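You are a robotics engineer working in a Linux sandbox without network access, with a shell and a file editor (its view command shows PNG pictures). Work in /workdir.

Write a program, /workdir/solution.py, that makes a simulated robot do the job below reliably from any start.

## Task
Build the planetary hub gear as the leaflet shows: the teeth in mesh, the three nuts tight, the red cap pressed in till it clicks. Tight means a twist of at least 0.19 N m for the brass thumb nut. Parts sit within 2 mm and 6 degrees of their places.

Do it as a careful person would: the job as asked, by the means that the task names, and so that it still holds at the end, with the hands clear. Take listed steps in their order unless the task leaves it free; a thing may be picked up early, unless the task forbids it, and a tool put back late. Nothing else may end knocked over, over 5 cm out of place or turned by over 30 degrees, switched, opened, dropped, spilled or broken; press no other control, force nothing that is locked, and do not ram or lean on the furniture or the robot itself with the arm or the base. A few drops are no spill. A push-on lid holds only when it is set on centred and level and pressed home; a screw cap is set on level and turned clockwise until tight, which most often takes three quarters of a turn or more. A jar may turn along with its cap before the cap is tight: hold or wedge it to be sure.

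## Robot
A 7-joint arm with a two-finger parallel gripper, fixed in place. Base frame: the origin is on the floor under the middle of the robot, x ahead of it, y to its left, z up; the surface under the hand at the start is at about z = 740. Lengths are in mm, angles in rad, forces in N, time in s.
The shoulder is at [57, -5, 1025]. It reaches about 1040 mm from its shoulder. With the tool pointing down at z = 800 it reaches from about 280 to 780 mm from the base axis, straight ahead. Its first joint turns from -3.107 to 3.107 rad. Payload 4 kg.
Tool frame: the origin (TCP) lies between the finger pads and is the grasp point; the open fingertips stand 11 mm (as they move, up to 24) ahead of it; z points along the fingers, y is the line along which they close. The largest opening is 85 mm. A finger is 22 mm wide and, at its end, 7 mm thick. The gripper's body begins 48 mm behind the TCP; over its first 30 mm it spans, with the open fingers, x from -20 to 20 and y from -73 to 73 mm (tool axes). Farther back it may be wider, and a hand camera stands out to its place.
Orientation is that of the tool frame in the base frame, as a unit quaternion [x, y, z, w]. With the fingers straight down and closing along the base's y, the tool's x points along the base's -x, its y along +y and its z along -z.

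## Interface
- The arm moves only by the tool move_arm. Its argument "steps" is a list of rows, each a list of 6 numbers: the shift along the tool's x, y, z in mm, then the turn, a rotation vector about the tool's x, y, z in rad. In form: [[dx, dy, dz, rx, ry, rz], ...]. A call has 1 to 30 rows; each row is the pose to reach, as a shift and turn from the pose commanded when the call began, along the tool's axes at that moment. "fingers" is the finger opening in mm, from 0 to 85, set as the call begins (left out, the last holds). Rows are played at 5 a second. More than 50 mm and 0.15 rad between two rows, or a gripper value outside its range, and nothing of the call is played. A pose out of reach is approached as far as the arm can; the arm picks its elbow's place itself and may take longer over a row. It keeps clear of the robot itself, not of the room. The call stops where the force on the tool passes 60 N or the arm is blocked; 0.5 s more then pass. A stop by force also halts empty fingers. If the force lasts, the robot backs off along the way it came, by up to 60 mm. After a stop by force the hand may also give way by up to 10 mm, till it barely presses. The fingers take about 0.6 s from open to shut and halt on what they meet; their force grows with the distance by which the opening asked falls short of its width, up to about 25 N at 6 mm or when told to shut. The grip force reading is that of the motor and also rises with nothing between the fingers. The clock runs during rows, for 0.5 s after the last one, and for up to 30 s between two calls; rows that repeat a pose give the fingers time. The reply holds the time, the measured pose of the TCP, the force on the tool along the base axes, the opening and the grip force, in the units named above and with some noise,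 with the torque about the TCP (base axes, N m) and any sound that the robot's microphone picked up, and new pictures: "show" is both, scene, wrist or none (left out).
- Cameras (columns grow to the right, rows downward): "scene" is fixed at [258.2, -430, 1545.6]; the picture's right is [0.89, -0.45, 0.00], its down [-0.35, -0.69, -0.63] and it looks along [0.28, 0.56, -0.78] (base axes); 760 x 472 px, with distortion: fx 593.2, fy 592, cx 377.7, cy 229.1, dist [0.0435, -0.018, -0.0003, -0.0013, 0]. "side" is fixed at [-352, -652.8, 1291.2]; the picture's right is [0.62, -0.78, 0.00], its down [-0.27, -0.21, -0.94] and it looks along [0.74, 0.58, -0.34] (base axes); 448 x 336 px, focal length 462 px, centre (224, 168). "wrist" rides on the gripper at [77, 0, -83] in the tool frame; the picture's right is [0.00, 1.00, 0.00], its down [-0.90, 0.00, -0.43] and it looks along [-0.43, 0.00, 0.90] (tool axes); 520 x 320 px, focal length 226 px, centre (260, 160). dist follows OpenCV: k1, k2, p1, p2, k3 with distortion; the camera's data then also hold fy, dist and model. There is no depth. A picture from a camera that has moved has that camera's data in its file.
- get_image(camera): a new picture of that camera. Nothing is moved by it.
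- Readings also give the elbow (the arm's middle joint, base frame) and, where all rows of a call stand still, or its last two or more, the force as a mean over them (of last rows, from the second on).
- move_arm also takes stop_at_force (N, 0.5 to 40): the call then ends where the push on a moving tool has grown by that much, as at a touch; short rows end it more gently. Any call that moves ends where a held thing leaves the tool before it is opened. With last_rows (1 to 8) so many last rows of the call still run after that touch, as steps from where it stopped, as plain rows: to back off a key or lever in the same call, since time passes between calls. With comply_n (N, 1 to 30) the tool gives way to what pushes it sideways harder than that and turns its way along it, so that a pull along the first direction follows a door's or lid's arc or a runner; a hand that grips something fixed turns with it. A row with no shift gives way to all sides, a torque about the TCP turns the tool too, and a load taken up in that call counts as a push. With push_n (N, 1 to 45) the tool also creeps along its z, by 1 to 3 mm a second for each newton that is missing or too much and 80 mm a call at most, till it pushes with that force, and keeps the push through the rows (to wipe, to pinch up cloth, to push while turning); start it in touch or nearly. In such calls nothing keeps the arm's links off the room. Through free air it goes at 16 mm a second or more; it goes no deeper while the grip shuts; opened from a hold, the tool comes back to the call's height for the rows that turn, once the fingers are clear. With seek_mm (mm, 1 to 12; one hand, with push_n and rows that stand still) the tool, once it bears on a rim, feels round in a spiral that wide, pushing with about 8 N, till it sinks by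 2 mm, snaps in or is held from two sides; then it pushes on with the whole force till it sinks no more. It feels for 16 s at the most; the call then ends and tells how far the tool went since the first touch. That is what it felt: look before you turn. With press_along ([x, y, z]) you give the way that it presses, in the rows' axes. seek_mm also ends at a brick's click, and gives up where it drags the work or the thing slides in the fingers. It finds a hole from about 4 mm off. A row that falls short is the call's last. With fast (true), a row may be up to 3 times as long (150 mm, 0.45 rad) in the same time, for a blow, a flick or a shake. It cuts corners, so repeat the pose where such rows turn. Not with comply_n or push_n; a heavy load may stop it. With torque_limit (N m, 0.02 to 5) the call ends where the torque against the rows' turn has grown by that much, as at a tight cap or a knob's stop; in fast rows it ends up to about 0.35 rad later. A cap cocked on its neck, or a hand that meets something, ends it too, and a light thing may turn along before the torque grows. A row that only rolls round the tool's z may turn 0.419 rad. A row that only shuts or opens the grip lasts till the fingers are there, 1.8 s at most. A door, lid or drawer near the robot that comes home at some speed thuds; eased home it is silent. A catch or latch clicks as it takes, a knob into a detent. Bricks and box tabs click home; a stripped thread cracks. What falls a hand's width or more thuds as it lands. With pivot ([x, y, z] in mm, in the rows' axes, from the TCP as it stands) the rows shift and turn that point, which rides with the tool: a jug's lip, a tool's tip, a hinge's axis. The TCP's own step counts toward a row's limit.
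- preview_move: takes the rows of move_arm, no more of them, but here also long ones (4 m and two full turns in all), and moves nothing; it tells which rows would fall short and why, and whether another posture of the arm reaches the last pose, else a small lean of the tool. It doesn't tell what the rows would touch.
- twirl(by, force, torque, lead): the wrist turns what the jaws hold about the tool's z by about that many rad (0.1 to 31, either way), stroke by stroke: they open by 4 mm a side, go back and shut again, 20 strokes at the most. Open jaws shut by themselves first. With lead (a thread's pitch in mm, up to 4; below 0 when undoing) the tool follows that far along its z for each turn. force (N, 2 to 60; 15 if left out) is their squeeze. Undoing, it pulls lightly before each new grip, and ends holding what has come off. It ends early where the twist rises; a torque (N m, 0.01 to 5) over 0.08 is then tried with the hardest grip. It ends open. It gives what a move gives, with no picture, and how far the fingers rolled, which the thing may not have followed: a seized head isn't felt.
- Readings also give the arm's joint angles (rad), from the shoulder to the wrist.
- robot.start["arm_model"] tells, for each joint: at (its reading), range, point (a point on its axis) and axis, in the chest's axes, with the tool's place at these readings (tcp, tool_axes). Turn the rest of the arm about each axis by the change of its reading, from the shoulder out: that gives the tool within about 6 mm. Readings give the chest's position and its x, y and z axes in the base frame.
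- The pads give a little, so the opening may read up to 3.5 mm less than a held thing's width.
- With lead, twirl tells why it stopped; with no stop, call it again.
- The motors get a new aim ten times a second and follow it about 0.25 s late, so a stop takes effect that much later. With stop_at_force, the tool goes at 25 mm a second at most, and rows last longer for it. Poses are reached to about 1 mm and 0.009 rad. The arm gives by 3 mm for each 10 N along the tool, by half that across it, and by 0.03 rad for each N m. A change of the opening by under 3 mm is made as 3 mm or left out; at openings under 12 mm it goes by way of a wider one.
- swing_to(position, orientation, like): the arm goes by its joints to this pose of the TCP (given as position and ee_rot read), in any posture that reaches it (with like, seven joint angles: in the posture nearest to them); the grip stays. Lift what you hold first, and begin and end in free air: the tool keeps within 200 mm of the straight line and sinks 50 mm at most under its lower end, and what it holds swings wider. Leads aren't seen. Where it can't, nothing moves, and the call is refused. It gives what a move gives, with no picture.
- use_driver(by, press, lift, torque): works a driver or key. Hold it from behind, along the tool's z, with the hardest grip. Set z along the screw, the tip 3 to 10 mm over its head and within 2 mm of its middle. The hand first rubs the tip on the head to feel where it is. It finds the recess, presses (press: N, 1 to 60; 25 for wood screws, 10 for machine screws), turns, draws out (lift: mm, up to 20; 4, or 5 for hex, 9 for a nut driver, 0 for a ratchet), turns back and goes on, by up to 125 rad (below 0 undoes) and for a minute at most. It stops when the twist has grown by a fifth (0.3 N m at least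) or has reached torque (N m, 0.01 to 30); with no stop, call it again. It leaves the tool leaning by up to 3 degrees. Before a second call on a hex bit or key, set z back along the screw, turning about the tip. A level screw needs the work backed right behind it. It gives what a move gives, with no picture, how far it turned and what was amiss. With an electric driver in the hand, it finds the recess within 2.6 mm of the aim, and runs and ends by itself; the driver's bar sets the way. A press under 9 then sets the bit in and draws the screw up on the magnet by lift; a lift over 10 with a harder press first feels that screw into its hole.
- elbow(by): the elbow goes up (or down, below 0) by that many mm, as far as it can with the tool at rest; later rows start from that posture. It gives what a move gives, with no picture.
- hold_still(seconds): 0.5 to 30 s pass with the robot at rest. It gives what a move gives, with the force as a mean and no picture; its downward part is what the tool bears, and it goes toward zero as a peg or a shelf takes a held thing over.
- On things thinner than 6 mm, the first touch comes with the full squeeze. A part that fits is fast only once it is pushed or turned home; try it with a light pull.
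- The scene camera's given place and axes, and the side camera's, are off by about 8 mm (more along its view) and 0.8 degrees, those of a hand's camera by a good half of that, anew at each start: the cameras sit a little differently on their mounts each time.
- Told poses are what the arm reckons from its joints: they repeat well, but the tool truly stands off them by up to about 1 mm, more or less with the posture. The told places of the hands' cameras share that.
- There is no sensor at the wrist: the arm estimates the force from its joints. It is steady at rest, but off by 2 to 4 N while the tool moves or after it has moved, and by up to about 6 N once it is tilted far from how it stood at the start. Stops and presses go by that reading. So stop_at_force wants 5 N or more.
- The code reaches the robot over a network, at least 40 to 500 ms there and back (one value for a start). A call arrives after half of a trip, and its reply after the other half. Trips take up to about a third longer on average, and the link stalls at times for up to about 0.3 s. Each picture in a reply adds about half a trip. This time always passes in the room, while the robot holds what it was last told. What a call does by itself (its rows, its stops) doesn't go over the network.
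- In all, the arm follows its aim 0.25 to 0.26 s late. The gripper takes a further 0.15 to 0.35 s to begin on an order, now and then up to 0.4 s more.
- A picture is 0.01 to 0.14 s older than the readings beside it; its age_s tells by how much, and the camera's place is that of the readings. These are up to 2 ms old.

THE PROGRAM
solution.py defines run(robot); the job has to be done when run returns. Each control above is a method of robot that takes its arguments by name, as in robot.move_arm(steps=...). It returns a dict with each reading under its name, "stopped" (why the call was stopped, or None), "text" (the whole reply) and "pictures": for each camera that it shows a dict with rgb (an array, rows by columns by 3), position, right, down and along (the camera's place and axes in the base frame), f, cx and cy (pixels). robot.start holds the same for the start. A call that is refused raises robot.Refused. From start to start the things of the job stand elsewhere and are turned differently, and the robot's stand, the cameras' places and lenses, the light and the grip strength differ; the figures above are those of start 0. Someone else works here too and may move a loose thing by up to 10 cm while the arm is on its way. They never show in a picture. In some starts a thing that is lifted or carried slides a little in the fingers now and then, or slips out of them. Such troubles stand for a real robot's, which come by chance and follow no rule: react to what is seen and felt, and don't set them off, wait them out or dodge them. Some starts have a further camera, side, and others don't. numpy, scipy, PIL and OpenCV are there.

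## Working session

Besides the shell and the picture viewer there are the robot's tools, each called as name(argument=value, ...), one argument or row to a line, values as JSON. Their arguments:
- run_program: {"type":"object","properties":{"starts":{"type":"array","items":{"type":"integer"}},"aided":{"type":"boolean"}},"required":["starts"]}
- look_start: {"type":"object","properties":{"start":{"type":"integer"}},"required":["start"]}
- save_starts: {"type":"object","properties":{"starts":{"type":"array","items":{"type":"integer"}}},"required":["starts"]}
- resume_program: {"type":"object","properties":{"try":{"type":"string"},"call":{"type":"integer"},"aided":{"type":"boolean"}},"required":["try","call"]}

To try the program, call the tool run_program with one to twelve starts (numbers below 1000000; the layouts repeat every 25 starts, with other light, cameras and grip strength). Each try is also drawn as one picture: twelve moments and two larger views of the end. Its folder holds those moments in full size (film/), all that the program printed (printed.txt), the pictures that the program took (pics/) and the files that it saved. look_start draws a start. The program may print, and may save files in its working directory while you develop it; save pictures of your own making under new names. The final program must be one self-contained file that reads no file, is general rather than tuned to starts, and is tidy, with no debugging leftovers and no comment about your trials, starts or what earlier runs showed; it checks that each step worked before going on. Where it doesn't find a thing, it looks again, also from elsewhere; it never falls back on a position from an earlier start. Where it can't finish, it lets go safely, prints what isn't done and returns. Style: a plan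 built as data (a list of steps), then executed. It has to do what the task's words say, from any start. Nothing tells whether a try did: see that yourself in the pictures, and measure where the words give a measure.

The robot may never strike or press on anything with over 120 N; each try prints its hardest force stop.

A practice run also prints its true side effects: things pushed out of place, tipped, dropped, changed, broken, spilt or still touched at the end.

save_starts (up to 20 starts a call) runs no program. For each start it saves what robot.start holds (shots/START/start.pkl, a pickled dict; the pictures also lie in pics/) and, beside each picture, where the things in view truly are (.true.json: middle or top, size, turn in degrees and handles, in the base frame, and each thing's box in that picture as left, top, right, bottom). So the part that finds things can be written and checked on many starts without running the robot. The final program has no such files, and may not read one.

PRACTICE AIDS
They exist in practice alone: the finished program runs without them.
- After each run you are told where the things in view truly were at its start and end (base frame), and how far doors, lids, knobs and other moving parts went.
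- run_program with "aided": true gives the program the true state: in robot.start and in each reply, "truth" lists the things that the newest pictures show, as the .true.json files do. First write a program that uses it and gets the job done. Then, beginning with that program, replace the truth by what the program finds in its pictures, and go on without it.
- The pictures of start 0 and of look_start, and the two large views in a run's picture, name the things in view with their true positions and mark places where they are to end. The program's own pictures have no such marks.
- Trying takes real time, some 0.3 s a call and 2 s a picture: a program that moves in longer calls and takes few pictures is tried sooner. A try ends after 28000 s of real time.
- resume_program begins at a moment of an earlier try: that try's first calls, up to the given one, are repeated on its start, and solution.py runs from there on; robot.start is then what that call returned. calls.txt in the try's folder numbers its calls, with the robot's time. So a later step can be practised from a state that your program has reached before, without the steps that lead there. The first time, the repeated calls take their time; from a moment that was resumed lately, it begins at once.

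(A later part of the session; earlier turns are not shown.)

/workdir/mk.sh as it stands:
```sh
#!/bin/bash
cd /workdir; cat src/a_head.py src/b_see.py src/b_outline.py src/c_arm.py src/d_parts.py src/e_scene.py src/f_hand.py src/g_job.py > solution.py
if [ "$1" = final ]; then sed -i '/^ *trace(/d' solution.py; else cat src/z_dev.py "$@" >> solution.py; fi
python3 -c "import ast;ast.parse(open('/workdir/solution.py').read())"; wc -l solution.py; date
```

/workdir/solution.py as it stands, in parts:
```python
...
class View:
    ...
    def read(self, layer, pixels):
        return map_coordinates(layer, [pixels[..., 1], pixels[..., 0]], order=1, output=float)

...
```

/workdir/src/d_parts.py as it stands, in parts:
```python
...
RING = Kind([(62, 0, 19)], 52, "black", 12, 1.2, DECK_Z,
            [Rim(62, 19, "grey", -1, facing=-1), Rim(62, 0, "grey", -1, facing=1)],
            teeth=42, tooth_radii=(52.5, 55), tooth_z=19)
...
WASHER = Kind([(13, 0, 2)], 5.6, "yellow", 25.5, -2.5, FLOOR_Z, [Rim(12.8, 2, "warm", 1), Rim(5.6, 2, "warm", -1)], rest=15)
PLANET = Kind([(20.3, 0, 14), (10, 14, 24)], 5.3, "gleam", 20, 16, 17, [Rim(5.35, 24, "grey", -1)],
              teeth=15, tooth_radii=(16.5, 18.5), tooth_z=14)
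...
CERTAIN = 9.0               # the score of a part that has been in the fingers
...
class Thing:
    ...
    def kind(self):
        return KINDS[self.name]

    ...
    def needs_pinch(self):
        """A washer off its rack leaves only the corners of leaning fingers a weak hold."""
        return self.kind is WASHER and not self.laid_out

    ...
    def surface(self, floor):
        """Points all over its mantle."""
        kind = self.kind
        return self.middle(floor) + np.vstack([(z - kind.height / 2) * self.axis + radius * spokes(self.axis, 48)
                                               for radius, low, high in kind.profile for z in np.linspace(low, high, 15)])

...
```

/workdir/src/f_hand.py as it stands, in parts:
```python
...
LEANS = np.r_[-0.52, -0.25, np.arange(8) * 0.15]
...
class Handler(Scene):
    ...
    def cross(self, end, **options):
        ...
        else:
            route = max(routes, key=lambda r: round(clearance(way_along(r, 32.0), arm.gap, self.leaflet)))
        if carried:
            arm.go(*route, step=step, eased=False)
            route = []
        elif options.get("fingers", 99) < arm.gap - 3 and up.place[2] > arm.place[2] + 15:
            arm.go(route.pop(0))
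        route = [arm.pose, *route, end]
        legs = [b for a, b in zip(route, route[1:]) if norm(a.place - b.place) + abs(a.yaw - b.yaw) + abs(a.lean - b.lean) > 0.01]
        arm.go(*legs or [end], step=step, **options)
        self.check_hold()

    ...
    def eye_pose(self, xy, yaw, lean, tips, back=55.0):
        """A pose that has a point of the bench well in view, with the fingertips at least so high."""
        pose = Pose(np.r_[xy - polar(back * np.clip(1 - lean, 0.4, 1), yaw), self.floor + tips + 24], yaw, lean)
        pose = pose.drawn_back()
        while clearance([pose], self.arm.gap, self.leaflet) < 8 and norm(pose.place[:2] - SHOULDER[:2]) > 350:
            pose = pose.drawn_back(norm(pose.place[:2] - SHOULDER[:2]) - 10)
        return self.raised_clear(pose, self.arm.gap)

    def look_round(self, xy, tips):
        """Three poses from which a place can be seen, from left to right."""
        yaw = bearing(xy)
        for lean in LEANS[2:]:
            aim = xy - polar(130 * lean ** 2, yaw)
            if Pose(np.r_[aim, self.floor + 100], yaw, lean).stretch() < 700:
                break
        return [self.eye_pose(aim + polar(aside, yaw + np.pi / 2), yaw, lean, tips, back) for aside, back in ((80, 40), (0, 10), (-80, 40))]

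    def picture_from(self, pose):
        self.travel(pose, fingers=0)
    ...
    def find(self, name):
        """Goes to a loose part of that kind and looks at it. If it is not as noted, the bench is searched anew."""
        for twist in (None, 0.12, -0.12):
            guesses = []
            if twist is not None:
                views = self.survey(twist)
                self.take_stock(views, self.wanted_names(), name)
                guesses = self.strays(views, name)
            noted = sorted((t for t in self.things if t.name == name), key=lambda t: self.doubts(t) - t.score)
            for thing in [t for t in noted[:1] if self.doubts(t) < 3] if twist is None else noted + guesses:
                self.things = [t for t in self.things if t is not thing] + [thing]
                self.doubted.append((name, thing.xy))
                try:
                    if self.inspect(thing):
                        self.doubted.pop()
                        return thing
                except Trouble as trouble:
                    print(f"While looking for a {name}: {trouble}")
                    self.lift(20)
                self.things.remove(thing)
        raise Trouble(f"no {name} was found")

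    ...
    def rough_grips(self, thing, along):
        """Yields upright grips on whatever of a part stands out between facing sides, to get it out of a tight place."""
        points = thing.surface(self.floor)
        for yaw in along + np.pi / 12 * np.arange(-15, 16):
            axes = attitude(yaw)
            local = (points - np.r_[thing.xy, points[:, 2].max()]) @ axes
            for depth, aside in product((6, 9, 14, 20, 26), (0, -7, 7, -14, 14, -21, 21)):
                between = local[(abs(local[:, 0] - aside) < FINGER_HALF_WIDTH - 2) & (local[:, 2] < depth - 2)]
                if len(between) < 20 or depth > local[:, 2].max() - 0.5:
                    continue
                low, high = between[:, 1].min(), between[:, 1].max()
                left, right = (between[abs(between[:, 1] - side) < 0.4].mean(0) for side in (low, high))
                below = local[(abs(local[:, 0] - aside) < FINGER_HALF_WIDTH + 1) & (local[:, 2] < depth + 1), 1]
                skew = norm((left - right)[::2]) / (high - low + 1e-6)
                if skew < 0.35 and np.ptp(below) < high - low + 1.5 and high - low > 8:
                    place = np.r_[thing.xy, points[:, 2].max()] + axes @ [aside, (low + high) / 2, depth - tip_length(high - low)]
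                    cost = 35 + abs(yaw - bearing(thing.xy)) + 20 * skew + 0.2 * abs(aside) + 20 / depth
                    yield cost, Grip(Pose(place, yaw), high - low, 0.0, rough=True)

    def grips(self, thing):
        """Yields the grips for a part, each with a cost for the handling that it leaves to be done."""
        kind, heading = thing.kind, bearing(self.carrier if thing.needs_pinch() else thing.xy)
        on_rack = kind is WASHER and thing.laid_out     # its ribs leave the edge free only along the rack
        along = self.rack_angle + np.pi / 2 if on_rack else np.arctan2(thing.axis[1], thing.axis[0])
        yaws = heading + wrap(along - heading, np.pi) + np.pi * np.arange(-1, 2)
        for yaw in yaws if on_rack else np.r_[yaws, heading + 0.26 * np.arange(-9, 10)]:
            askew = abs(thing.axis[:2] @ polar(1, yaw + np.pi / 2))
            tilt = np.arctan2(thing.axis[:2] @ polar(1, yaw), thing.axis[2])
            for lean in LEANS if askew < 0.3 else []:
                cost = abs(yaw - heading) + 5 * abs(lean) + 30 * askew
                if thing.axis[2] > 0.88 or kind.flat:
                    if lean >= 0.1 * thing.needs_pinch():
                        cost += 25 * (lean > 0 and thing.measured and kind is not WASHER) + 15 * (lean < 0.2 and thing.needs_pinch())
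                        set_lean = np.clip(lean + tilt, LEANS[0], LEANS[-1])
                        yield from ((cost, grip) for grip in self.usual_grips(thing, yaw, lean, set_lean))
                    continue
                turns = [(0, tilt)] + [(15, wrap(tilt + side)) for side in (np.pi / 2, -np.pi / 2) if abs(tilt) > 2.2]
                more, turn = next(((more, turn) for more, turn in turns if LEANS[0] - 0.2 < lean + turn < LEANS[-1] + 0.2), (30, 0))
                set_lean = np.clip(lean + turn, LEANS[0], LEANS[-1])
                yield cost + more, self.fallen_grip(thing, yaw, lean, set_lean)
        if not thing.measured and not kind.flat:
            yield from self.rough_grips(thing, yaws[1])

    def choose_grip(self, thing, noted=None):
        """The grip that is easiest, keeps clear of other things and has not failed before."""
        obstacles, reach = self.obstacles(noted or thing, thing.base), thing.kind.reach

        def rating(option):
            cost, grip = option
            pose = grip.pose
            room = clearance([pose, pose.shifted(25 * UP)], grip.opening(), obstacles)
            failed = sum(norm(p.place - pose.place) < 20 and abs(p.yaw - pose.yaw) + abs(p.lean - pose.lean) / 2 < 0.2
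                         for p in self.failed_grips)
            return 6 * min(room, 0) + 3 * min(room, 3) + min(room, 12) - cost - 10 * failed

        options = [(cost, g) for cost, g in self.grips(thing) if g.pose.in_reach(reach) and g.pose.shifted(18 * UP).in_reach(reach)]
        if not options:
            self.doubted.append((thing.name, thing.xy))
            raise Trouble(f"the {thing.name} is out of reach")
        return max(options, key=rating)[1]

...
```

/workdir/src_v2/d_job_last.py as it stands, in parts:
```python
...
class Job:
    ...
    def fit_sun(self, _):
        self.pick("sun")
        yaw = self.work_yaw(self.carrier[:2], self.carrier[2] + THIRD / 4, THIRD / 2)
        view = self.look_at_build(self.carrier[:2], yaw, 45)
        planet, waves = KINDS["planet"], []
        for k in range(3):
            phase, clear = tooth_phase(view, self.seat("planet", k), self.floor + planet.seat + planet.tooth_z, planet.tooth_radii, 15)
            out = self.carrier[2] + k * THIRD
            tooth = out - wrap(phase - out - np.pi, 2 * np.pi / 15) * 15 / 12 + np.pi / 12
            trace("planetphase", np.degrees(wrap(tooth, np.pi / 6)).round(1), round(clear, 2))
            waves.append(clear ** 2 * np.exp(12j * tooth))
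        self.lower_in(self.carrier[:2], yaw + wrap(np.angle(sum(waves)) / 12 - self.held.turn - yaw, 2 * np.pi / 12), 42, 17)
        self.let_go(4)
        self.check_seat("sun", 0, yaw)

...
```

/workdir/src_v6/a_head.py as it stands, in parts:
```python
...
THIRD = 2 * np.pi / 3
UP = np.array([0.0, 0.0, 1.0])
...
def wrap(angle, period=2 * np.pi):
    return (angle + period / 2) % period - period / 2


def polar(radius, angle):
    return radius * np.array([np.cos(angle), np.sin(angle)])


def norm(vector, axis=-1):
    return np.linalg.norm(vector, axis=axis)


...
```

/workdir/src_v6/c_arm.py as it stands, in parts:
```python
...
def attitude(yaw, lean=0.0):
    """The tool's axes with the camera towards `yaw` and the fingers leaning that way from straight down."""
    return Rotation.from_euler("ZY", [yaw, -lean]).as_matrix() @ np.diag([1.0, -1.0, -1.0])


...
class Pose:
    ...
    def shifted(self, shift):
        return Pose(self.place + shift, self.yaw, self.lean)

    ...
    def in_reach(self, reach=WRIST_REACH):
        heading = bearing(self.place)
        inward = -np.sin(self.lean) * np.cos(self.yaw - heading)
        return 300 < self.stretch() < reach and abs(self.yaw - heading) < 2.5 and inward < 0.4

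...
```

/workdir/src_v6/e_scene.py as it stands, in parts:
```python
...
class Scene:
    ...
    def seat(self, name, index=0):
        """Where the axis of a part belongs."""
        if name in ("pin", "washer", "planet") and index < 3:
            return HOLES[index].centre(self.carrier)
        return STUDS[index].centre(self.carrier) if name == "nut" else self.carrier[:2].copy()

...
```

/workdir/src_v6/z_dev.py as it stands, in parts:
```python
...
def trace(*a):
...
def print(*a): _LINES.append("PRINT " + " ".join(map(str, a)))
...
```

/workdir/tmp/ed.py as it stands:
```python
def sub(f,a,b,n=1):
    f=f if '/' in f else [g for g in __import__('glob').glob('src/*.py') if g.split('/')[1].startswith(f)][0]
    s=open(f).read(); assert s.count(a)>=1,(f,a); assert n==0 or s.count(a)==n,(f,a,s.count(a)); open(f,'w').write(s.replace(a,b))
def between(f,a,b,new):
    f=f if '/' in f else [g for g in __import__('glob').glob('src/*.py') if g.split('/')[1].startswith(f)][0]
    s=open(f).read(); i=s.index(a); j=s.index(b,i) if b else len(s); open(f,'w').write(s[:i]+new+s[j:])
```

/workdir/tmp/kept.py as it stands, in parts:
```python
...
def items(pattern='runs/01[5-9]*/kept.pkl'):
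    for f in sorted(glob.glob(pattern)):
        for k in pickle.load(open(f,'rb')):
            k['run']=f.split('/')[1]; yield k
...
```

```bash
cd /workdir && cat src/g_job.py
```

```text
# ---------------------------------------------------------------- the job

# Views of the carrier: turn from its heading, height of the fingertips, and distances aside and back from it.
CALIBRATION = [(0, 66, 0, 40), (0, 100, 60, 30), (0, 100, -60, 30),
               (1.6, 66, 0, 30), (1.6, 140, 0, 10), (-1.6, 140, 0, 10), (-1.6, 66, 0, 30)]
UPRIGHT_REACH = 703.0       # from the shoulder, for work on the build


def hole_pattern(view, xy, floor):
    """The bare carrier's rough pose from its three dark holes."""
    steps = np.arange(-24.0, 24.1, 1.0)
    tries = np.stack(np.meshgrid(xy[0] + steps, xy[1] + steps, np.arange(0, THIRD, 0.035)), -1).reshape(-1, 3)
    xs, ys = (c + np.arange(-70.0, 70.1) for c in xy)
    plan = view.from_above([view.layer("grey")], floor + FLOOR_Z, xs, ys)[0]
    dark = cv2.GaussianBlur(cv2.morphologyEx(plan, cv2.MORPH_BLACKHAT, np.ones((13, 13))), (0, 0), 2)
    depth = np.min([map_coordinates(dark, (tries[:, :2] - xy + 70).T + polar(HOLE_CIRCLE, tries[:, 2] + k * THIRD), order=1)
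                    for k in range(3)], 0)
    if depth.max() < 25:
        raise Trouble("the carrier's holes do not show")
    return tries[depth.argmax()]


def fit_mount(views, poses, mount, floor):
    """The camera's mount and the carrier's pose that best explain some views, and the misfit that is left."""
    rims = HOLES + [DECK]

    def costs(x):
        """The unknowns are the mount, the carrier's pose, and how much holes and deck seem swollen."""
        out = [x[:3] * 0.05, x[3:6] * 60, x[9:] * 0.1]
        for view, found in zip(views, edges):
            view.remount(x)
            out += [(rim_misses(view, rim, pixels, x[6:9], floor) - x[9 + (rim is DECK)]) * (0.5 if rim is DECK else 1)
                    for rim, pixels in zip(rims, found)]
        return np.concatenate(out)

    edges = [[edge_pixels(view, hole, coarse_fit(view, [hole], pose, floor, 5.0), floor, 1.6)[0] for hole in HOLES]
             for view, pose in zip(views, poses)]
    state = np.r_[mount, poses[0], 0, 0]
    for width in (2.0, 1.3, 1.3):
        state = least_squares(costs, state, loss="soft_l1", f_scale=0.15, x_scale=[1, 1, 1, .01, .01, .01, 1, 1, .02, 1, 1]).x
        misfit = np.median(abs(costs(state)))
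        edges = [[edge_pixels(view, rim, state[6:9], floor, width)[0] for rim in rims] for view in views]
    return state[:6], state[6:9], misfit


class Job(Handler):
    """The steps of the leaflet."""

    def __init__(self, robot):
        super().__init__(robot)
        self.carrier_lost, self.tight = False, []

    # ------------------------------------------------------------ the carrier and the camera

    def calibrate(self, xy):
        """Finds how the camera truly sits on the hand, and the bench's height, from views of the carrier."""
        heading, views, poses = bearing(xy), [], []
        for turn, tips, aside, back in CALIBRATION:
            self.travel(self.eye_pose(xy + polar(aside, heading + np.pi / 2), heading + turn, 0.0, tips, back))
            views.append(self.arm.look())
            poses.append(hole_pattern(views[-1], xy, self.floor))
            poses[-1][2] = poses[0][2] + wrap(poses[-1][2] - poses[0][2], THIRD)
            xy = poses[0][:2]
        if np.ptp(poses, 0)[2] > 0.25:
            raise Trouble("the views of the carrier do not agree")
        floor = self.floor + self.touch(np.mean(poses[3:], 0)[:2], heading, POST_Z, above=12) - POST_Z
        if abs(floor - self.floor) > 5:
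            raise Trouble("the carrier's post was not felt")
        mount, carrier, misfit = fit_mount(views, poses, self.arm.mount, floor)
        trace("calib", mount.round(3), carrier.round(3), round(floor, 2), round(misfit, 3), np.ptp(poses, 0).round(2))
        if misfit > 0.25 or norm(mount[:3]) > 30:
            raise Trouble("the views of the carrier do not agree")
        self.arm.mount, self.carrier, self.floor = mount, carrier, floor

    def carrier_rims(self, built):
        """The edges that show the carrier's pose with some parts on it. A nut counts once it is tight."""
        pins = thrice(raised(PIN.rims[0], PIN.seat), HOLE_CIRCLE, 0.0)
        rims = [pins[k] if ("pin", k) in built else HOLES[k] for k in range(3)]
        rims += [STUDS[k] for k in range(3) if ("nut", k) not in built]
        rims += [thrice(raised(rim, NUT.seat), STUD_CIRCLE, THIRD / 2)[k] for k in self.tight for rim in NUT_TOP]
        return rims + [POST] * (("cap", 0) not in built) + [DECK] * (("ring", 0) not in built)

    def look_at_build(self, xy, yaw, back=55.0, just_placed=()):
        """Takes a picture of the build and brings the carrier's pose up to date.

        A part that has just left the fingers may hide the carrier; otherwise the carrier has to show.
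        """
        arm, lean = self.arm, self.held.grip.set_lean if self.held else 0.0
        pose = Pose(np.r_[xy - polar(back * max(0.4, 1 - lean), yaw), self.cruise_height()], yaw, lean)
        self.travel(pose.drawn_back(reach=self.held.thing.kind.reach if self.held else WRIST_REACH))
        view = arm.look()
        if self.held:
            self.check_hold()
            kind, (middle, base) = self.held.thing.kind, self.held_place(arm.pose)
            view.hide_cylinder(middle, kind.radius + 3, self.floor + base, self.floor + base + kind.height)
        for reach in (3.0, 9.0):
            pose, share = fit_rims(view, self.carrier_rims([*self.built, *just_placed]), self.carrier, self.floor, reach, 0.01)
            trace("carrier", (pose - self.carrier).round(3), round(share, 2))
            if share > 0.38:
                self.carrier = pose
                return view
        if just_placed:
            return view
        self.carrier_lost = True
        raise Trouble("the carrier is not where it was")

    def find_carrier_again(self):
        """Looks for the build within a hand's width of where it was."""
        rims = [DECK] if ("ring", 0) not in self.built else [raised(rim, RING.seat) for rim in RING.rims]
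        pose, yaw = self.carrier, bearing(self.carrier)
        for tips, back, reach in ((190, -10, 110.0), (110, 30, 16.0)):
            self.travel(self.eye_pose(pose[:2], yaw, 0.2 * (tips > 150), tips, back), fingers=0)
            view = self.arm.look()
            pose = fit_rims(view, rims, coarse_fit(view, rims, pose, self.floor, reach), self.floor, 8.0)[0]
        pose, share = fit_turned(view, self.carrier_rims(self.built), pose, self.floor, 6)
        trace("refound", pose.round(2), round(share, 2))
        if share < 0.4:
            raise Trouble("the carrier was not found again")
        self.move_carrier(pose)
        self.carrier_lost = False
        self.draw_carrier_in()

    def move_carrier(self, pose):
        self.mark(self.carrier[:2], CARRIER.radius + 10, True)
        self.mark(pose[:2], CARRIER.radius + 5, False)
        self.carrier, self.build_pictures = pose, {}

    def draw_carrier_in(self):
        """Slides the carrier by its post a little towards the robot if the hand cannot stand upright over all of it."""
        arm, xy = self.arm, self.carrier[:2]
        excess = max(norm(stud.centre(self.carrier) - SHOULDER[:2]) for stud in STUDS) - UPRIGHT_REACH
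        if excess <= 2 or ("planet", 0) in self.built:
            return
        length, others = min(excess + 3, 45), np.vstack([self.leaflet, self.solids()[len(self.build_solids()):]])
        shifts = [-polar(min(length / np.cos(turn), 47), bearing(xy) + turn) for turn in (0, 0.3, -0.3, 0.6, -0.6)]
        shift = max(shifts, key=lambda s: (norm(others[:, :2] - xy - s) - others[:, 2] - CARRIER.radius).min(initial=15))
        yaw = self.work_yaw(xy, CARRIER.grip_z, 20, np.arctan2(shift[1], shift[0]) + np.pi / 2, np.pi)
        grip = Pose(np.r_[xy, self.floor + CARRIER.grip_z + tip_length(CARRIER.width)], yaw)
        self.travel(grip.shifted(25 * UP).drawn_back(), fingers=20)
        arm.go(grip.shifted(20 * UP))
        arm.feel(grip.place[2], 8.0, 4.0)
        arm.stay(fingers=0)
        arm.send(arm.pose.way_to(grip.shifted(np.r_[shift, 0]), 2.0))
        trace("dragged", shift.round(1), (arm.place - grip.place).round(1), arm.reply["contact_force"], arm.gap)
        self.move_carrier(np.r_[arm.place[:2], self.carrier[2]])
        arm.stay(fingers=22)
        self.travel(self.eye_pose(self.carrier[:2], bearing(xy), 0, 66, 40))
        view, rims = arm.look(), self.carrier_rims(self.built)
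        self.carrier = fit_turned(view, rims, fit_rims(view, rims[6:], self.carrier, self.floor, 4.0)[0], self.floor)[0]
        trace("carrier at", self.carrier.round(2))

    # ------------------------------------------------------------ putting in

    def work_yaw(self, xy, height, gap=0.0, angle=0.0, period=0.2):
        """Of the yaws `angle` plus periods, the one that gives the hand room and reach and is nearest to straight out.

        `height` is that of the held part or, with an empty hand, that of the fingertips.
        """
        heading, obstacles = bearing(xy), self.obstacles(over=height)
        reach = self.held.thing.kind.reach if self.held else WRIST_REACH
        gap += self.held.grip.width if self.held else 0
        steady = 5.0 if self.held and self.held.thing.needs_pinch() else 0.0

        def rating(yaw):
            pose = self.hold_pose(xy, height, yaw) if self.held else Pose(np.r_[xy, self.floor + height + tip_length(gap)], yaw)
            room = clearance([pose, pose.shifted(40 * UP)], gap, obstacles)
            cost = abs(yaw - heading) + steady * abs(yaw - self.arm.pose.yaw) + 99 * (not pose.in_reach(reach))
            return min(room, 6) + 2 * min(room, 1.5) - cost

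        turns = wrap(angle - heading, period) + period * np.arange(-12, 13)
        return max(heading + turns[abs(turns) < 2.5], key=rating)

    def lower_in(self, xy, yaw, enter, seat, slack=1.5):
        """Takes the held part from above the height `enter`, where it meets the build, down to `seat`.

        Returns the height that it got to. The slack grows with each attempt, as it may have slid down in the fingers.
        """
        arm, kind = self.arm, self.held.thing.kind
        home = self.hold_pose(xy, seat, yaw)
        self.travel(home.shifted((enter + 11 - seat) * UP))
        for attempt in range(5):
            arm.feel(home.place[2] - 1.5, 7.0)
            self.check_hold()
            height = self.held_place(arm.pose.at_height(arm.place[2]))[1]
            trace("lowered", self.held.thing.name, round(height - seat, 2), (arm.place - home.place)[:2].round(2), arm.reply["contact_force"])
            if height < seat + slack + attempt:
                return height
            if attempt == 4 or height > enter + 3:
                break
            if kind in (PLANET, SUN) and height < enter - 6 and attempt > 0:
                arm.roll(np.pi / kind.teeth * attempt * (-1) ** attempt, step=0.03, push_n=5)
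                arm.ease_off(5)
            else:
                arm.seek(10, 2.5 + attempt)
        raise Trouble(f"the {self.held.thing.name} does not go home")

    def seen_in_place(self, name, index):
        kind, yaw = KINDS[name], self.arm.pose.yaw
        for back in (25, 55, 0):
            view = self.look_at_build(self.seat(name, index), yaw, back, [(name, index)])
            seat, base = self.seat(name, index), self.floor + kind.seat
            pose, share = kind.fit(view, seat, base, 3.0)
            trace("seat", name, index, (pose[:2] - seat).round(2), round(share, 2), round(kind.phase(view, pose, base)[1], 2))
            if share > 0.4 and norm(pose[:2] - seat) < 2.0 and kind.phase(view, pose, base)[1] > 0.55:
                return True
        return False

    def felt_in_place(self, name, index):
        """Whether a part's top is at its height: the ring's at three places, a planet's on both sides of its pin."""
        top, spots, gap = KINDS[name].seat + KINDS[name].height, [self.seat(name, index)], 14.0 * (name == "planet")
        if name == "ring":
            spots = [spots[0] + polar(57, bearing(self.carrier) + np.pi + k * THIRD) for k in range(3)]
        return all(abs(self.touch(xy, self.work_yaw(xy, top, gap), top, gap, 6.0) - top) < 1.3 for xy in spots)

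    def in_place(self, thing, index):
        """Checks whether a part that left the fingers sits in its place, and then counts it as built."""
        name = thing.name
        may_stand_high = name in ("ring", "pin") or (name != "washer" and thing.base > thing.kind.seat + 1.5)
        if self.seen_in_place(name, index) and (not may_stand_high or self.felt_in_place(name, index)):
            self.count_as_built(thing, index)
        return (name, index) in self.built

    def confirm(self, thing, index):
        if not self.in_place(thing, index):
            raise Trouble(f"the {thing.name} does not sit in its place")

    def left_near(self, name, index):
        """The part, if any, that left the fingers near its place."""
        return next((t for t in self.things if t.name == name and t.axis is None and norm(t.xy - self.seat(name, index)) < 60), None)

    def fell_home(self, name, index):
        """Whether a part that only has to drop in has come to sit in its place."""
        thing = name not in ("carrier", "nut", "cap") and self.left_near(name, index)
        return thing and self.in_place(thing, index)

    def count_as_built(self, thing, index):
        self.things.remove(thing)
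        self.built.append((thing.name, index))

    # ------------------------------------------------------------ the steps

    def place_carrier(self, _):
        self.carrier, self.things, self.stands = None, [], []
        views = self.survey()
        self.take_stock(views, ["carrier"])
        if not self.things:
            raise Trouble("the carrier was not found")
        xy = max(self.things, key=lambda t: t.score).xy
        self.things = []
        self.calibrate(xy)
        for view in views:
            view.remount(self.arm.mount)
        self.hide_build(views)
        self.map_bench(views)
        self.take_stock(views, self.wanted_names())
        self.draw_carrier_in()

    def fit_ring(self, _):
        self.pick("ring")
        yaw = self.work_yaw(self.seat("ring"), RING.seat, 6)
        self.look_at_build(self.seat("ring"), yaw, 75)
        self.lower_in(self.seat("ring"), yaw, FLOOR_Z + 4, RING.seat, 2.5)      # the inner finger lands on the carrier first
        self.confirm(self.let_go(RING.seat), 0)

    def fit_pin(self, index):
        self.pick("pin")
        yaw = self.work_yaw(self.seat("pin", index), PIN.seat, 6)
        self.look_at_build(self.seat("pin", index), yaw)
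        self.lower_in(self.seat("pin", index), yaw, FLOOR_Z, PIN.seat, 3.0)
        self.confirm(self.let_go(PIN.seat), index)

    def fit_washer(self, index):
        enter = PIN.seat + PIN.height if index < 3 else POST_Z
        self.pick("washer")
        yaw = self.work_yaw(self.seat("washer", index), enter - 10, 4, self.arm.pose.yaw)
        self.look_at_build(self.seat("washer", index), yaw)
        self.lower_in(self.seat("washer", index), yaw, enter + 1, enter - 10, 3.0)
        self.confirm(self.let_go(WASHER.seat, 4), index)

    def fit_planet(self, index):
        self.pick("planet")
        yaw = self.work_yaw(self.seat("planet", index), PLANET.seat, 6)
        view = self.look_at_build(self.seat("planet", index), yaw, 45)
        out, (phase, clear) = self.carrier[2] + index * THIRD, RING.phase(view, self.carrier, self.floor + RING.seat)
        tooth = out + (wrap(phase - out, 2 * np.pi / RING.teeth) * RING.teeth + np.pi) / PLANET.teeth
        trace("ringphase", np.degrees(phase).round(2), round(clear, 2))
        yaw += wrap(tooth - self.held.turn - yaw, 2 * np.pi / PLANET.teeth)
        height = self.lower_in(self.seat("planet", index), yaw, PIN.seat + PIN.height + 1, PLANET.seat)
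        self.confirm(self.let_go(height), index)

    def sun_tooth(self, view):
        """The angle at which a tooth of the sun meshes with the planets, and how far each of them wants it from there."""
        teeth, weights = [], []
        for k in range(3):
            out, (phase, clear) = self.carrier[2] + k * THIRD, PLANET.phase(view, self.seat("planet", k), self.floor + PLANET.seat)
            teeth.append(out + (np.pi - wrap(phase - out - np.pi, 2 * np.pi / PLANET.teeth) * PLANET.teeth) / SUN.teeth)
            weights.append(clear ** 2)
        tooth = np.angle(np.dot(weights, np.exp(1j * SUN.teeth * np.array(teeth)))) / SUN.teeth
        trace("sunphase", np.degrees(tooth).round(1), np.degrees(wrap(np.array(teeth) - tooth, np.pi / 6)).round(1), np.sqrt(weights).round(2))
        return tooth, wrap(np.array(teeth) - tooth, 2 * np.pi / SUN.teeth)

    def line_up_planets(self):
        """Turns planets within their play until all three leave the same gaps for the sun."""
        arm = self.arm
        for _ in range(3):
            _, offsets = self.sun_tooth(self.look_at_build(self.seat("sun"), self.work_yaw(self.seat("sun"), STUD_Z), 30))
            if np.ptp(offsets) < 0.075:
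                return
            offsets -= np.median(offsets)
            index = int(abs(offsets).argmax())
            xy, tips = self.seat("planet", index), PLANET.seat + PLANET.grip_z + 1
            grip = Pose(np.r_[xy, self.floor + tips + tip_length(PLANET.width)], self.work_yaw(xy, tips, PLANET.width + 7))
            self.travel(grip.shifted(16 * UP), fingers=PLANET.width + 7)
            arm.feel(grip.place[2], 8.0, 3.0)
            arm.stay(fingers=PLANET.width - 3)
            arm.roll(offsets[index] * SUN.teeth / PLANET.teeth, step=0.03)
            arm.stay(fingers=PLANET.width + 7)

    def fit_sun(self, _):
        if not any(t.name == "sun" and t.base > 0 for t in self.things):
            self.line_up_planets()
        self.pick("sun")
        yaw = self.work_yaw(self.seat("sun"), SUN.seat, 4)
        tooth, _ = self.sun_tooth(self.look_at_build(self.seat("sun"), yaw, 45))
        yaw = self.work_yaw(self.seat("sun"), SUN.seat, 4, tooth - self.held.turn, 2 * np.pi / SUN.teeth)
        height = self.lower_in(self.seat("sun"), yaw, POST_Z + 3, SUN.seat)
        self.confirm(self.let_go(height, 4), 0)

    def fit_cover(self, _):
        self.pick("cover")
        yaw = self.work_yaw(self.seat("cover"), STUD_Z, 6, self.carrier[2] - self.held.turn, THIRD)
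        self.look_at_build(self.seat("cover"), yaw, 85)
        yaw += wrap(self.carrier[2] - self.held.turn - yaw, THIRD)
        height = self.lower_in(self.seat("cover"), yaw, STUD_Z, COVER.seat, 2.0)
        self.confirm(self.let_go(height), 0)

    def stroke_range(self, xy):
        """The lowest and highest yaw between which the hand can roll over a stud."""
        runs = [[]]
        for yaw in bearing(xy) + np.linspace(-2.5, 2.5, 26):
            if clearance([Pose(np.r_[xy, self.floor + NUT_TIPS + 24], yaw)], 32, self.leaflet) > 0:
                runs[-1].append(yaw)
            else:
                runs.append([])
        widest = max(runs, key=len)
        if len(widest) < 5:
            raise Trouble("there is no room to turn the nut")
        return widest[0], widest[-1]

    def start_nut(self, index):
        """Sets a nut on its stud and turns it until a light pull no longer lifts it."""
        arm = self.arm
        self.pick("nut")
        low, high = self.stroke_range(self.seat("nut", index))
        yaw = np.clip(bearing(self.seat("nut", index)), min(low + 2.5, high), high)
        self.look_at_build(self.seat("nut", index), yaw)
        self.lower_in(self.seat("nut", index), yaw, STUD_Z, STUD_Z - 2.5, 1.7)
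        for _ in range(3):
            arm.send([arm.pose.shifted(-1.3 * UP)])
            arm.roll(low - arm.pose.yaw)
            resting = arm.place[2]
            caught = arm.feel(resting + 5, 6.0, 1.0)
            trace("pull", caught, round(arm.place[2] - resting, 2), arm.reply["contact_force"])
            self.check_hold()
            if caught:
                self.count_as_built(self.let_go(STUD_Z - 2, 7), index)
                return
            arm.roll(high - low)
            arm.feel(resting - 4, 6.0, 1.0)
        raise Trouble("the nut does not take on its thread")

    def nut_slack(self, index):
        """How far a nut stands above the height at which it bears on the cover."""
        xy, top = self.seat("nut", index), NUT.seat + NUT.height
        slack = self.touch(xy, self.work_yaw(xy, top, 8), top, 8, 10) - top
        trace("nutslack", round(slack, 2))
        if slack < -2:
            raise Trouble("the nut is not on its stud")
        return slack

    def turn_nut(self, index, angle, opening, step):
        """Turns the fingers clockwise on a nut, stroke by stroke, by an angle or until it twice holds against them."""
        arm, xy, wide = self.arm, self.seat("nut", index), NUT.width + 7
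        low, high = self.stroke_range(xy)
        first = np.clip(bearing(xy) + angle / 2, min(low + angle, high), high)
        self.travel(Pose(np.r_[xy, self.floor + NUT_TIPS + tip_length(NUT.width) + 16], first), fingers=wide)
        if arm.feel(arm.pose.place[2] - 16, 9.0, 4.0) and arm.pose.tips(wide) > self.floor + NUT_TIPS + 3:
            raise Trouble("the fingers do not get round the nut")
        stops = 0
        while angle > 0.2 and stops < 2:
            stopped = arm.roll(-min(angle, first - low), step, 3, fingers=opening, torque_limit=NUT_TWIST)
            trace("stroke", stopped, round(first - arm.pose.yaw, 2), arm.gap, arm.reply["gripper_force"], arm.reply["ft_torque"][2], arm.reply["contact_force"])
            angle, stops = angle - max(first - arm.pose.yaw, 0.1), (stops + 1) * stopped
            arm.roll(first - arm.pose.yaw if angle > 0.2 and stops < 2 else 0.0, wait=3, fingers=wide)

    def tighten_nut(self, index):
        """Runs a nut down until a further turn brings it no lower, and ends with a slow stroke in the hardest grip."""
        self.look_at_build(self.seat("nut", index), self.work_yaw(self.seat("nut", index), NUT_TIPS), 25)
        slack = self.nut_slack(index)
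        for _ in range(4):
            self.turn_nut(index, 2 * np.pi * max(slack / NUT_LEAD, 1.0), NUT.width - 3.5, 0.41)
            before, slack = slack, self.nut_slack(index)
            if slack < 1.5 and before - slack < 0.5 * NUT_LEAD:
                self.turn_nut(index, 1.2, 0.0, 0.045)
                self.tight.append(index)
                return
        raise Trouble("the nut does not come down on the cover")

    def fit_cap(self, _):
        arm, top, cap = self.arm, CAP.seat + CAP.height, self.left_near("cap", 0)
        if not cap or not self.seen_in_place("cap", 0):
            self.pick("cap")
            yaw = self.work_yaw(self.seat("cap"), CAP.seat, 3.5)
            self.look_at_build(self.seat("cap"), yaw)
            arm.sounds = []
            self.lower_in(self.seat("cap"), yaw, 62, CAP.seat, 3.0)
            cap = self.let_go(CAP.seat, 3.5)
        self.touch(self.seat("cap"), arm.pose.yaw, top, above=6)
        trace("captop", round(arm.place[2] - self.floor - 24.1, 2), arm.sounds)
        for force in (16, 28, 40):
            arm.feel(self.floor + top + tip_length(0) - 5 - GIVE * force, force, 1.0)
            trace("press", force, round(arm.place[2] - self.floor - 24.1, 2), arm.sounds)
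            if any("snap" in sound or "click" in sound for sound in arm.sounds):
                self.confirm(cap, 0)
                return
        raise Trouble("the cap does not click home")

    # ------------------------------------------------------------ before and after

    def recover(self):
        """Gets back to a state from which a step can begin."""
        self.lift(20)
        self.empty_hand()
        if self.carrier_lost:
            self.find_carrier_again()

    def withdraw(self):
        """Lets go of everything and takes the hand clear."""
        arm = self.arm
        for attempt in range(4):
            try:
                if attempt == 2 and self.held:
                    arm.feel(self.hold_pose(np.zeros(2), 0.0, 0.0).place[2], step=4.0)
                    self.let_go(0.0)
                self.lift(20)
                self.empty_hand()
                arm.stay(fingers=max(arm.gap, 20))
                arm.go(arm.pose.at_height(max(arm.place[2], self.cruise_height() + 20)).drawn_back())
                arm.go(arm.pose.shifted(60 * UP).drawn_back(480))
                return
            except (Trouble, arm.robot.Refused) as trouble:
                print(f"Withdrawing: {trouble}")


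@dataclass
class Step:
    text: str
    part: str
    index: int
    action: Callable


PLAN = [
    Step("find the carrier", "carrier", 0, Job.place_carrier),
    Step("lay the ring gear on the carrier", "ring", 0, Job.fit_ring),
    *[Step(f"stand pin {k + 1} in its hole", "pin", k, Job.fit_pin) for k in range(3)],
    *[Step(f"slip washer {k + 1} on", "washer", k, Job.fit_washer) for k in range(4)],
    *[Step(f"mesh planet {k + 1} with the ring", "planet", k, Job.fit_planet) for k in range(3)],
    Step("mesh the sun with the planets", "sun", 0, Job.fit_sun),
    Step("put the cover on", "cover", 0, Job.fit_cover),
    *[step for k in range(3) for step in (Step(f"start nut {k + 1} on its stud", "nut", k, Job.start_nut),
                                          Step(f"tighten nut {k + 1}", "nut", k, Job.tighten_nut))],
    Step("press the cap in", "cap", 0, Job.fit_cap),
]
ATTEMPTS = 16


def perform(job, step):
    """Tries a step until its checks pass; says whether they did."""
    for attempt in range(ATTEMPTS):
        try:
            if attempt:
                job.recover()
            trace("STEP", step.text)
            if not job.fell_home(step.part, step.index):
                step.action(job, step.index)
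            return True
        except (Trouble, job.arm.robot.Refused) as trouble:
            trace("TROUBLE", trouble)
            print(f"While trying to {step.text}: {trouble}")
    return False


def run(robot):
    job, steps_left = Job(robot), list(PLAN)
    trace("JOB", job, steps_left)
    try:
        while steps_left and perform(job, steps_left[0]):
            steps_left.pop(0)
    finally:
        job.withdraw()
        print("Not done: " + "; ".join(step.text for step in steps_left) if steps_left else "The hub gear is built.")
```

```bash
cd /workdir && ./mk.sh final && cat > tmp/unused.py <<'E'
import ast,sys
src=open('/workdir/solution.py').read()
t=ast.parse(src)
for f in ast.walk(t):
    if isinstance(f,ast.FunctionDef):
        st={};ld=set()
        for n in ast.walk(f):
            if isinstance(n,ast.Name):
                if isinstance(n.ctx,ast.Store): st.setdefault(n.id,n.lineno)
                else: ld.add(n.id)
        for a in f.args.args:
            st.setdefault(a.arg,f.lineno)
        for k,l in st.items():
            if k not in ld and k not in('_','self'): print(f.name,k,l)
# globals & methods unused
names=[n.id for n in ast.walk(t) if isinstance(n,ast.Name) and isinstance(n.ctx,ast.Load)]+[n.attr for n in ast.walk(t) if isinstance(n,ast.Attribute) and isinstance(n.ctx,ast.Load)]
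for n in ast.walk(t):
    if isinstance(n,(ast.FunctionDef,ast.ClassDef)) and n.name not in names and not n.name.startswith('__'): print('def',n.name)
    if isinstance(n,ast.Attribute) and isinstance(n.ctx,ast.Store) and n.attr not in names: print('attr',n.attr,n.lineno)
for n in t.body:
    if isinstance(n,ast.Assign):
        for m in ast.walk(n.targets[0]):
            if isinstance(m,ast.Name) and m.id not in names: print('glob',m.id)
    if isinstance(n,(ast.Import,ast.ImportFrom)):
        for a in n.names:
            if (a.asname or a.name) not in names: print('imp',a.name)
for i,l in enumerate(src.split('\n'),1):
    if len(l)>128: print(i,len(l),l.strip()[:60])
E
python3 tmp/unused.py; grep -n "trace\|_keep" solution.py; cat src/z_dev.py | head -70
```

```text
1889 solution.py
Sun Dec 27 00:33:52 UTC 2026
fit_planet clear 1681
def run
898 131 if t.kind.rest or t.score == CERTAIN or all(norm(t.xy - stan
1047 130 legs = [b for a, b in zip(route, route[1:]) if norm(a.place 
1079 140 return [self.eye_pose(aim + polar(aside, yaw + np.pi / 2), y
1234 130 place = np.r_[thing.xy, points[:, 2].max()] + axes @ [aside,
1251 133 cost += 25 * (lean > 0 and thing.measured and kind is not WA
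1256 132 more, turn = next(((more, turn) for more, turn in turns if L
1274 132 options = [(cost, g) for cost, g in self.grips(thing) if g.p
1626 133 return next((t for t in self.things if t.name == name and t.
1691 131 out, (phase, clear) = self.carrier[2] + k * THIRD, PLANET.ph


# ---- development harness
import pickle as _pk, traceback as _tb, copy as _cp, time as _tm
_LOG, _LINES, _run, _N, _JOB, _STATES, _RESUME, _T, _KEPT, _HOOKS = [], [], run, [0], [], {}, [], [0.0], [], []
_NAMES = {"pin": "planet pin", "washer": "bronze thrust washer", "planet": "planet gear", "sun": "sun gear", "nut": "brass thumb nut",
          "cap": "cap", "cover": "blue carrier cover", "ring": "black ring gear", "carrier": "planet carrier"}
np.set_printoptions(suppress=True, linewidth=200)
def _truth(job, name, xy):
    t = [x for x in job.arm.reply.get("truth", []) if x["name"].endswith(_NAMES[name])]
    t = min(t, key=lambda x: norm(np.array(x["centre"][:2]) - xy[:2])) if t else None
    return t and ((np.array(t["centre"]) - [0, 0, 740]).tolist(), t.get("tilt"), t.get("yaw"))
def _plain(views): return [dict(rgb=np.uint8(v.rgb), open=v.open, place=v.place, axes=v.axes, focal=v.focal, centre=v.centre) for v in views]
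def _keep(job, thing, views, solids, middle, before=()):
    t = _truth(job, thing.name, middle)
    _KEPT.append(dict(name=thing.name, near=thing.xy, solids=solids, floor=job.floor, hue=job.hue, truth=t, call=_N[0], mount=job.arm.mount,
                      carrier=job.carrier, views=_plain(views), before=_plain(before)))
    return t
def trace(*a):
    if a[0] == "JOB":
        job = a[1]; _JOB[:] = a[1:]
        if _RESUME:
            st = _pk.loads(_RESUME[0]); job.arm.mount = st.pop("mount"); del a[2][:len(a[2]) - st.pop("left")]
            st["things"] = [Thing(**t) for t in st["things"]]; st["failed_grips"] = [Pose(**p) for p in st["failed_grips"]]
            job.__dict__.update(st)
        return
    if a[0] == "STEP" and _JOB:
        job = _JOB[0]
        st = {k: v for k, v in job.__dict__.items() if k not in ("arm", "held", "build_pictures")}
        st["things"] = [dict(t.__dict__) for t in job.things]; st["failed_grips"] = [dict(p.__dict__) for p in job.failed_grips]
        st["mount"], st["left"] = job.arm.mount, len(_JOB[1])
        _STATES[_N[0]] = _pk.dumps(st)
        a = a + ("t", _T[0], "cpu", round(_tm.process_time(), 1))
    line = f"[{_N[0]}] " + " ".join(str(x) for x in a).replace("\n", " | ")
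    _LINES.append(line); _LOG.append(("trace", line, None))
class _Spy:
    def __init__(s, r): s._r = r
    def call(s, k, **kw):
        rep = getattr(s._r, k)(**kw); _N[0] += 1; _T[0] = rep.get("t", _T[0])
        _LOG.append((k, {a: (b if a != "steps" else (len(b), b[-1])) for a, b in kw.items()}, rep))
        if rep.get("heard"): trace("SOUND", rep["heard"])
        if rep.get("stopped") and ("left the tool" in rep["stopped"] or not {"stop_at_force", "torque_limit"} & set(kw)): trace("STOPPED", rep["stopped"][:150], rep["position"])
        return rep
    def __getattr__(s, k):
        v = getattr(s._r, k)
        if k in ("start", "Refused") or not callable(v): return v
        def f(**kw):
            for hook in _HOOKS:
                rep = hook(s, k, kw)
                if rep: return rep
            return s.call(k, **kw)
        return f
def print(*a): _LINES.append("PRINT " + " ".join(map(str, a)))
def run(robot):
    import builtins
    try:
        _run(_Spy(robot))
    except Exception:
        trace("CRASH", _tb.format_exc()[-900:])
    finally:
        _pk.dump(_LOG, open("log.pkl", "wb")); _pk.dump(_STATES, open("states.pkl", "wb")); _pk.dump(_KEPT, open("kept.pkl", "wb"))
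        open("trace.txt", "w").write("\n".join(_LINES) + "\n")
        builtins.print([l[:60] for l in _LINES if "STEP" in l][-1:], sum("TROUBLE" in l for l in _LINES), "troubles", _LINES[-1][:80])
```

```bash
cd /workdir && rm -rf src_v7 && cp -r src src_v7 && cat > tmp/e1.py <<'E'
from ed import *
sub('g_','''        out, (phase, clear) = self.carrier[2] + index * THIRD, RING.phase(view, self.carrier, self.floor + RING.seat)
        tooth = out + (wrap(phase - out, 2 * np.pi / RING.teeth) * RING.teeth + np.pi) / PLANET.teeth
        trace("ringphase", np.degrees(phase).round(2), round(clear, 2))
''','''        out, phase = self.carrier[2] + index * THIRD, RING.phase(view, self.carrier, self.floor + RING.seat)[0]
        tooth = out + (wrap(phase - out, 2 * np.pi / RING.teeth) * RING.teeth + np.pi) / PLANET.teeth
        trace("ringphase", np.degrees(phase).round(2))
''')
sub('e_','''        self.things = [t for t in self.things
                       if t.kind.rest or t.score == CERTAIN or all(norm(t.xy - stand[:2]) > stand[2] + 6 for stand in self.stands)]
''','''        self.things = [t for t in self.things if t.kind.rest or t.score == CERTAIN
                       or all(norm(t.xy - stand[:2]) > stand[2] + 6 for stand in self.stands)]
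''')
sub('f_','''        legs = [b for a, b in zip(route, route[1:]) if norm(a.place - b.place) + abs(a.yaw - b.yaw) + abs(a.lean - b.lean) > 0.01]
''','''        legs = [b for a, b in zip(route, route[1:])
                if norm(a.place - b.place) + abs(a.yaw - b.yaw) + abs(a.lean - b.lean) > 0.01]
''')
sub('f_','''        return [self.eye_pose(aim + polar(aside, yaw + np.pi / 2), yaw, lean, tips, back) for aside, back in ((80, 40), (0, 10), (-80, 40))]
''','''        return [self.eye_pose(aim + polar(aside, yaw + np.pi / 2), yaw, lean, tips, back)
                for aside, back in ((80, 40), (0, 10), (-80, 40))]
''')
sub('f_','''        points = thing.surface(self.floor)
        for yaw in along + np.pi / 12 * np.arange(-15, 16):
            axes = attitude(yaw)
            local = (points - np.r_[thing.xy, points[:, 2].max()]) @ axes
''','''        points = thing.surface(self.floor)
        top = np.r_[thing.xy, points[:, 2].max()]
        for yaw in along + np.pi / 12 * np.arange(-15, 16):
            axes = attitude(yaw)
            local = (points - top) @ axes
''')
sub('f_','''place = np.r_[thing.xy, points[:, 2].max()] + axes @''','''place = top + axes @''')
sub('f_','''                        cost += 25 * (lean > 0 and thing.measured and kind is not WASHER) + 15 * (lean < 0.2 and thing.needs_pinch())
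''','''                        cost += 25 * (lean > 0 and thing.measured and kind is not WASHER)
                        cost += 15 * (lean < 0.2 and thing.needs_pinch())
''')
sub('f_','''                more, turn = next(((more, turn) for more, turn in turns if LEANS[0] - 0.2 < lean + turn < LEANS[-1] + 0.2), (30, 0))
''','''                turns = [(more, turn) for more, turn in turns if LEANS[0] - 0.2 < lean + turn < LEANS[-1] + 0.2]
                more, turn = turns[0] if turns else (30, 0)
''')
sub('f_','''        options = [(cost, g) for cost, g in self.grips(thing) if g.pose.in_reach(reach) and g.pose.shifted(18 * UP).in_reach(reach)]
''','''        options = [(cost, grip) for cost, grip in self.grips(thing)
                   if grip.pose.in_reach(reach) and grip.pose.shifted(18 * UP).in_reach(reach)]
''')
sub('g_','''        return next((t for t in self.things if t.name == name and t.axis is None and norm(t.xy - self.seat(name, index)) < 60), None)
''','''        seat = self.seat(name, index)
        return next((t for t in self.things if t.name == name and t.axis is None and norm(t.xy - seat) < 60), None)
''')
sub('g_','''            out, (phase, clear) = self.carrier[2] + k * THIRD, PLANET.phase(view, self.seat("planet", k), self.floor + PLANET.seat)
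''','''            out = self.carrier[2] + k * THIRD
            phase, clear = PLANET.phase(view, self.seat("planet", k), self.floor + PLANET.seat)
''')
E
PYTHONPATH=$PYTHONPATH:tmp python3 tmp/e1.py && ./mk.sh final && python3 tmp/unused.py && ./mk.sh && timeout 500 python3 tmp/mock.py 0 13 2>&1 | tail -5 | cut -c1-200
```

```text
1897 solution.py
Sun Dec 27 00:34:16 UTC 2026
def run
1988 solution.py
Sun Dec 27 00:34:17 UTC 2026
[708] TROUBLE the nut does not take on its thread
[741] TROUBLE the nut does not take on its thread
[774] TROUBLE the nut does not take on its thread
[807] TROUBLE the nut does not take on its thread
[840] TROUBLE the nut does not take on its thread
```

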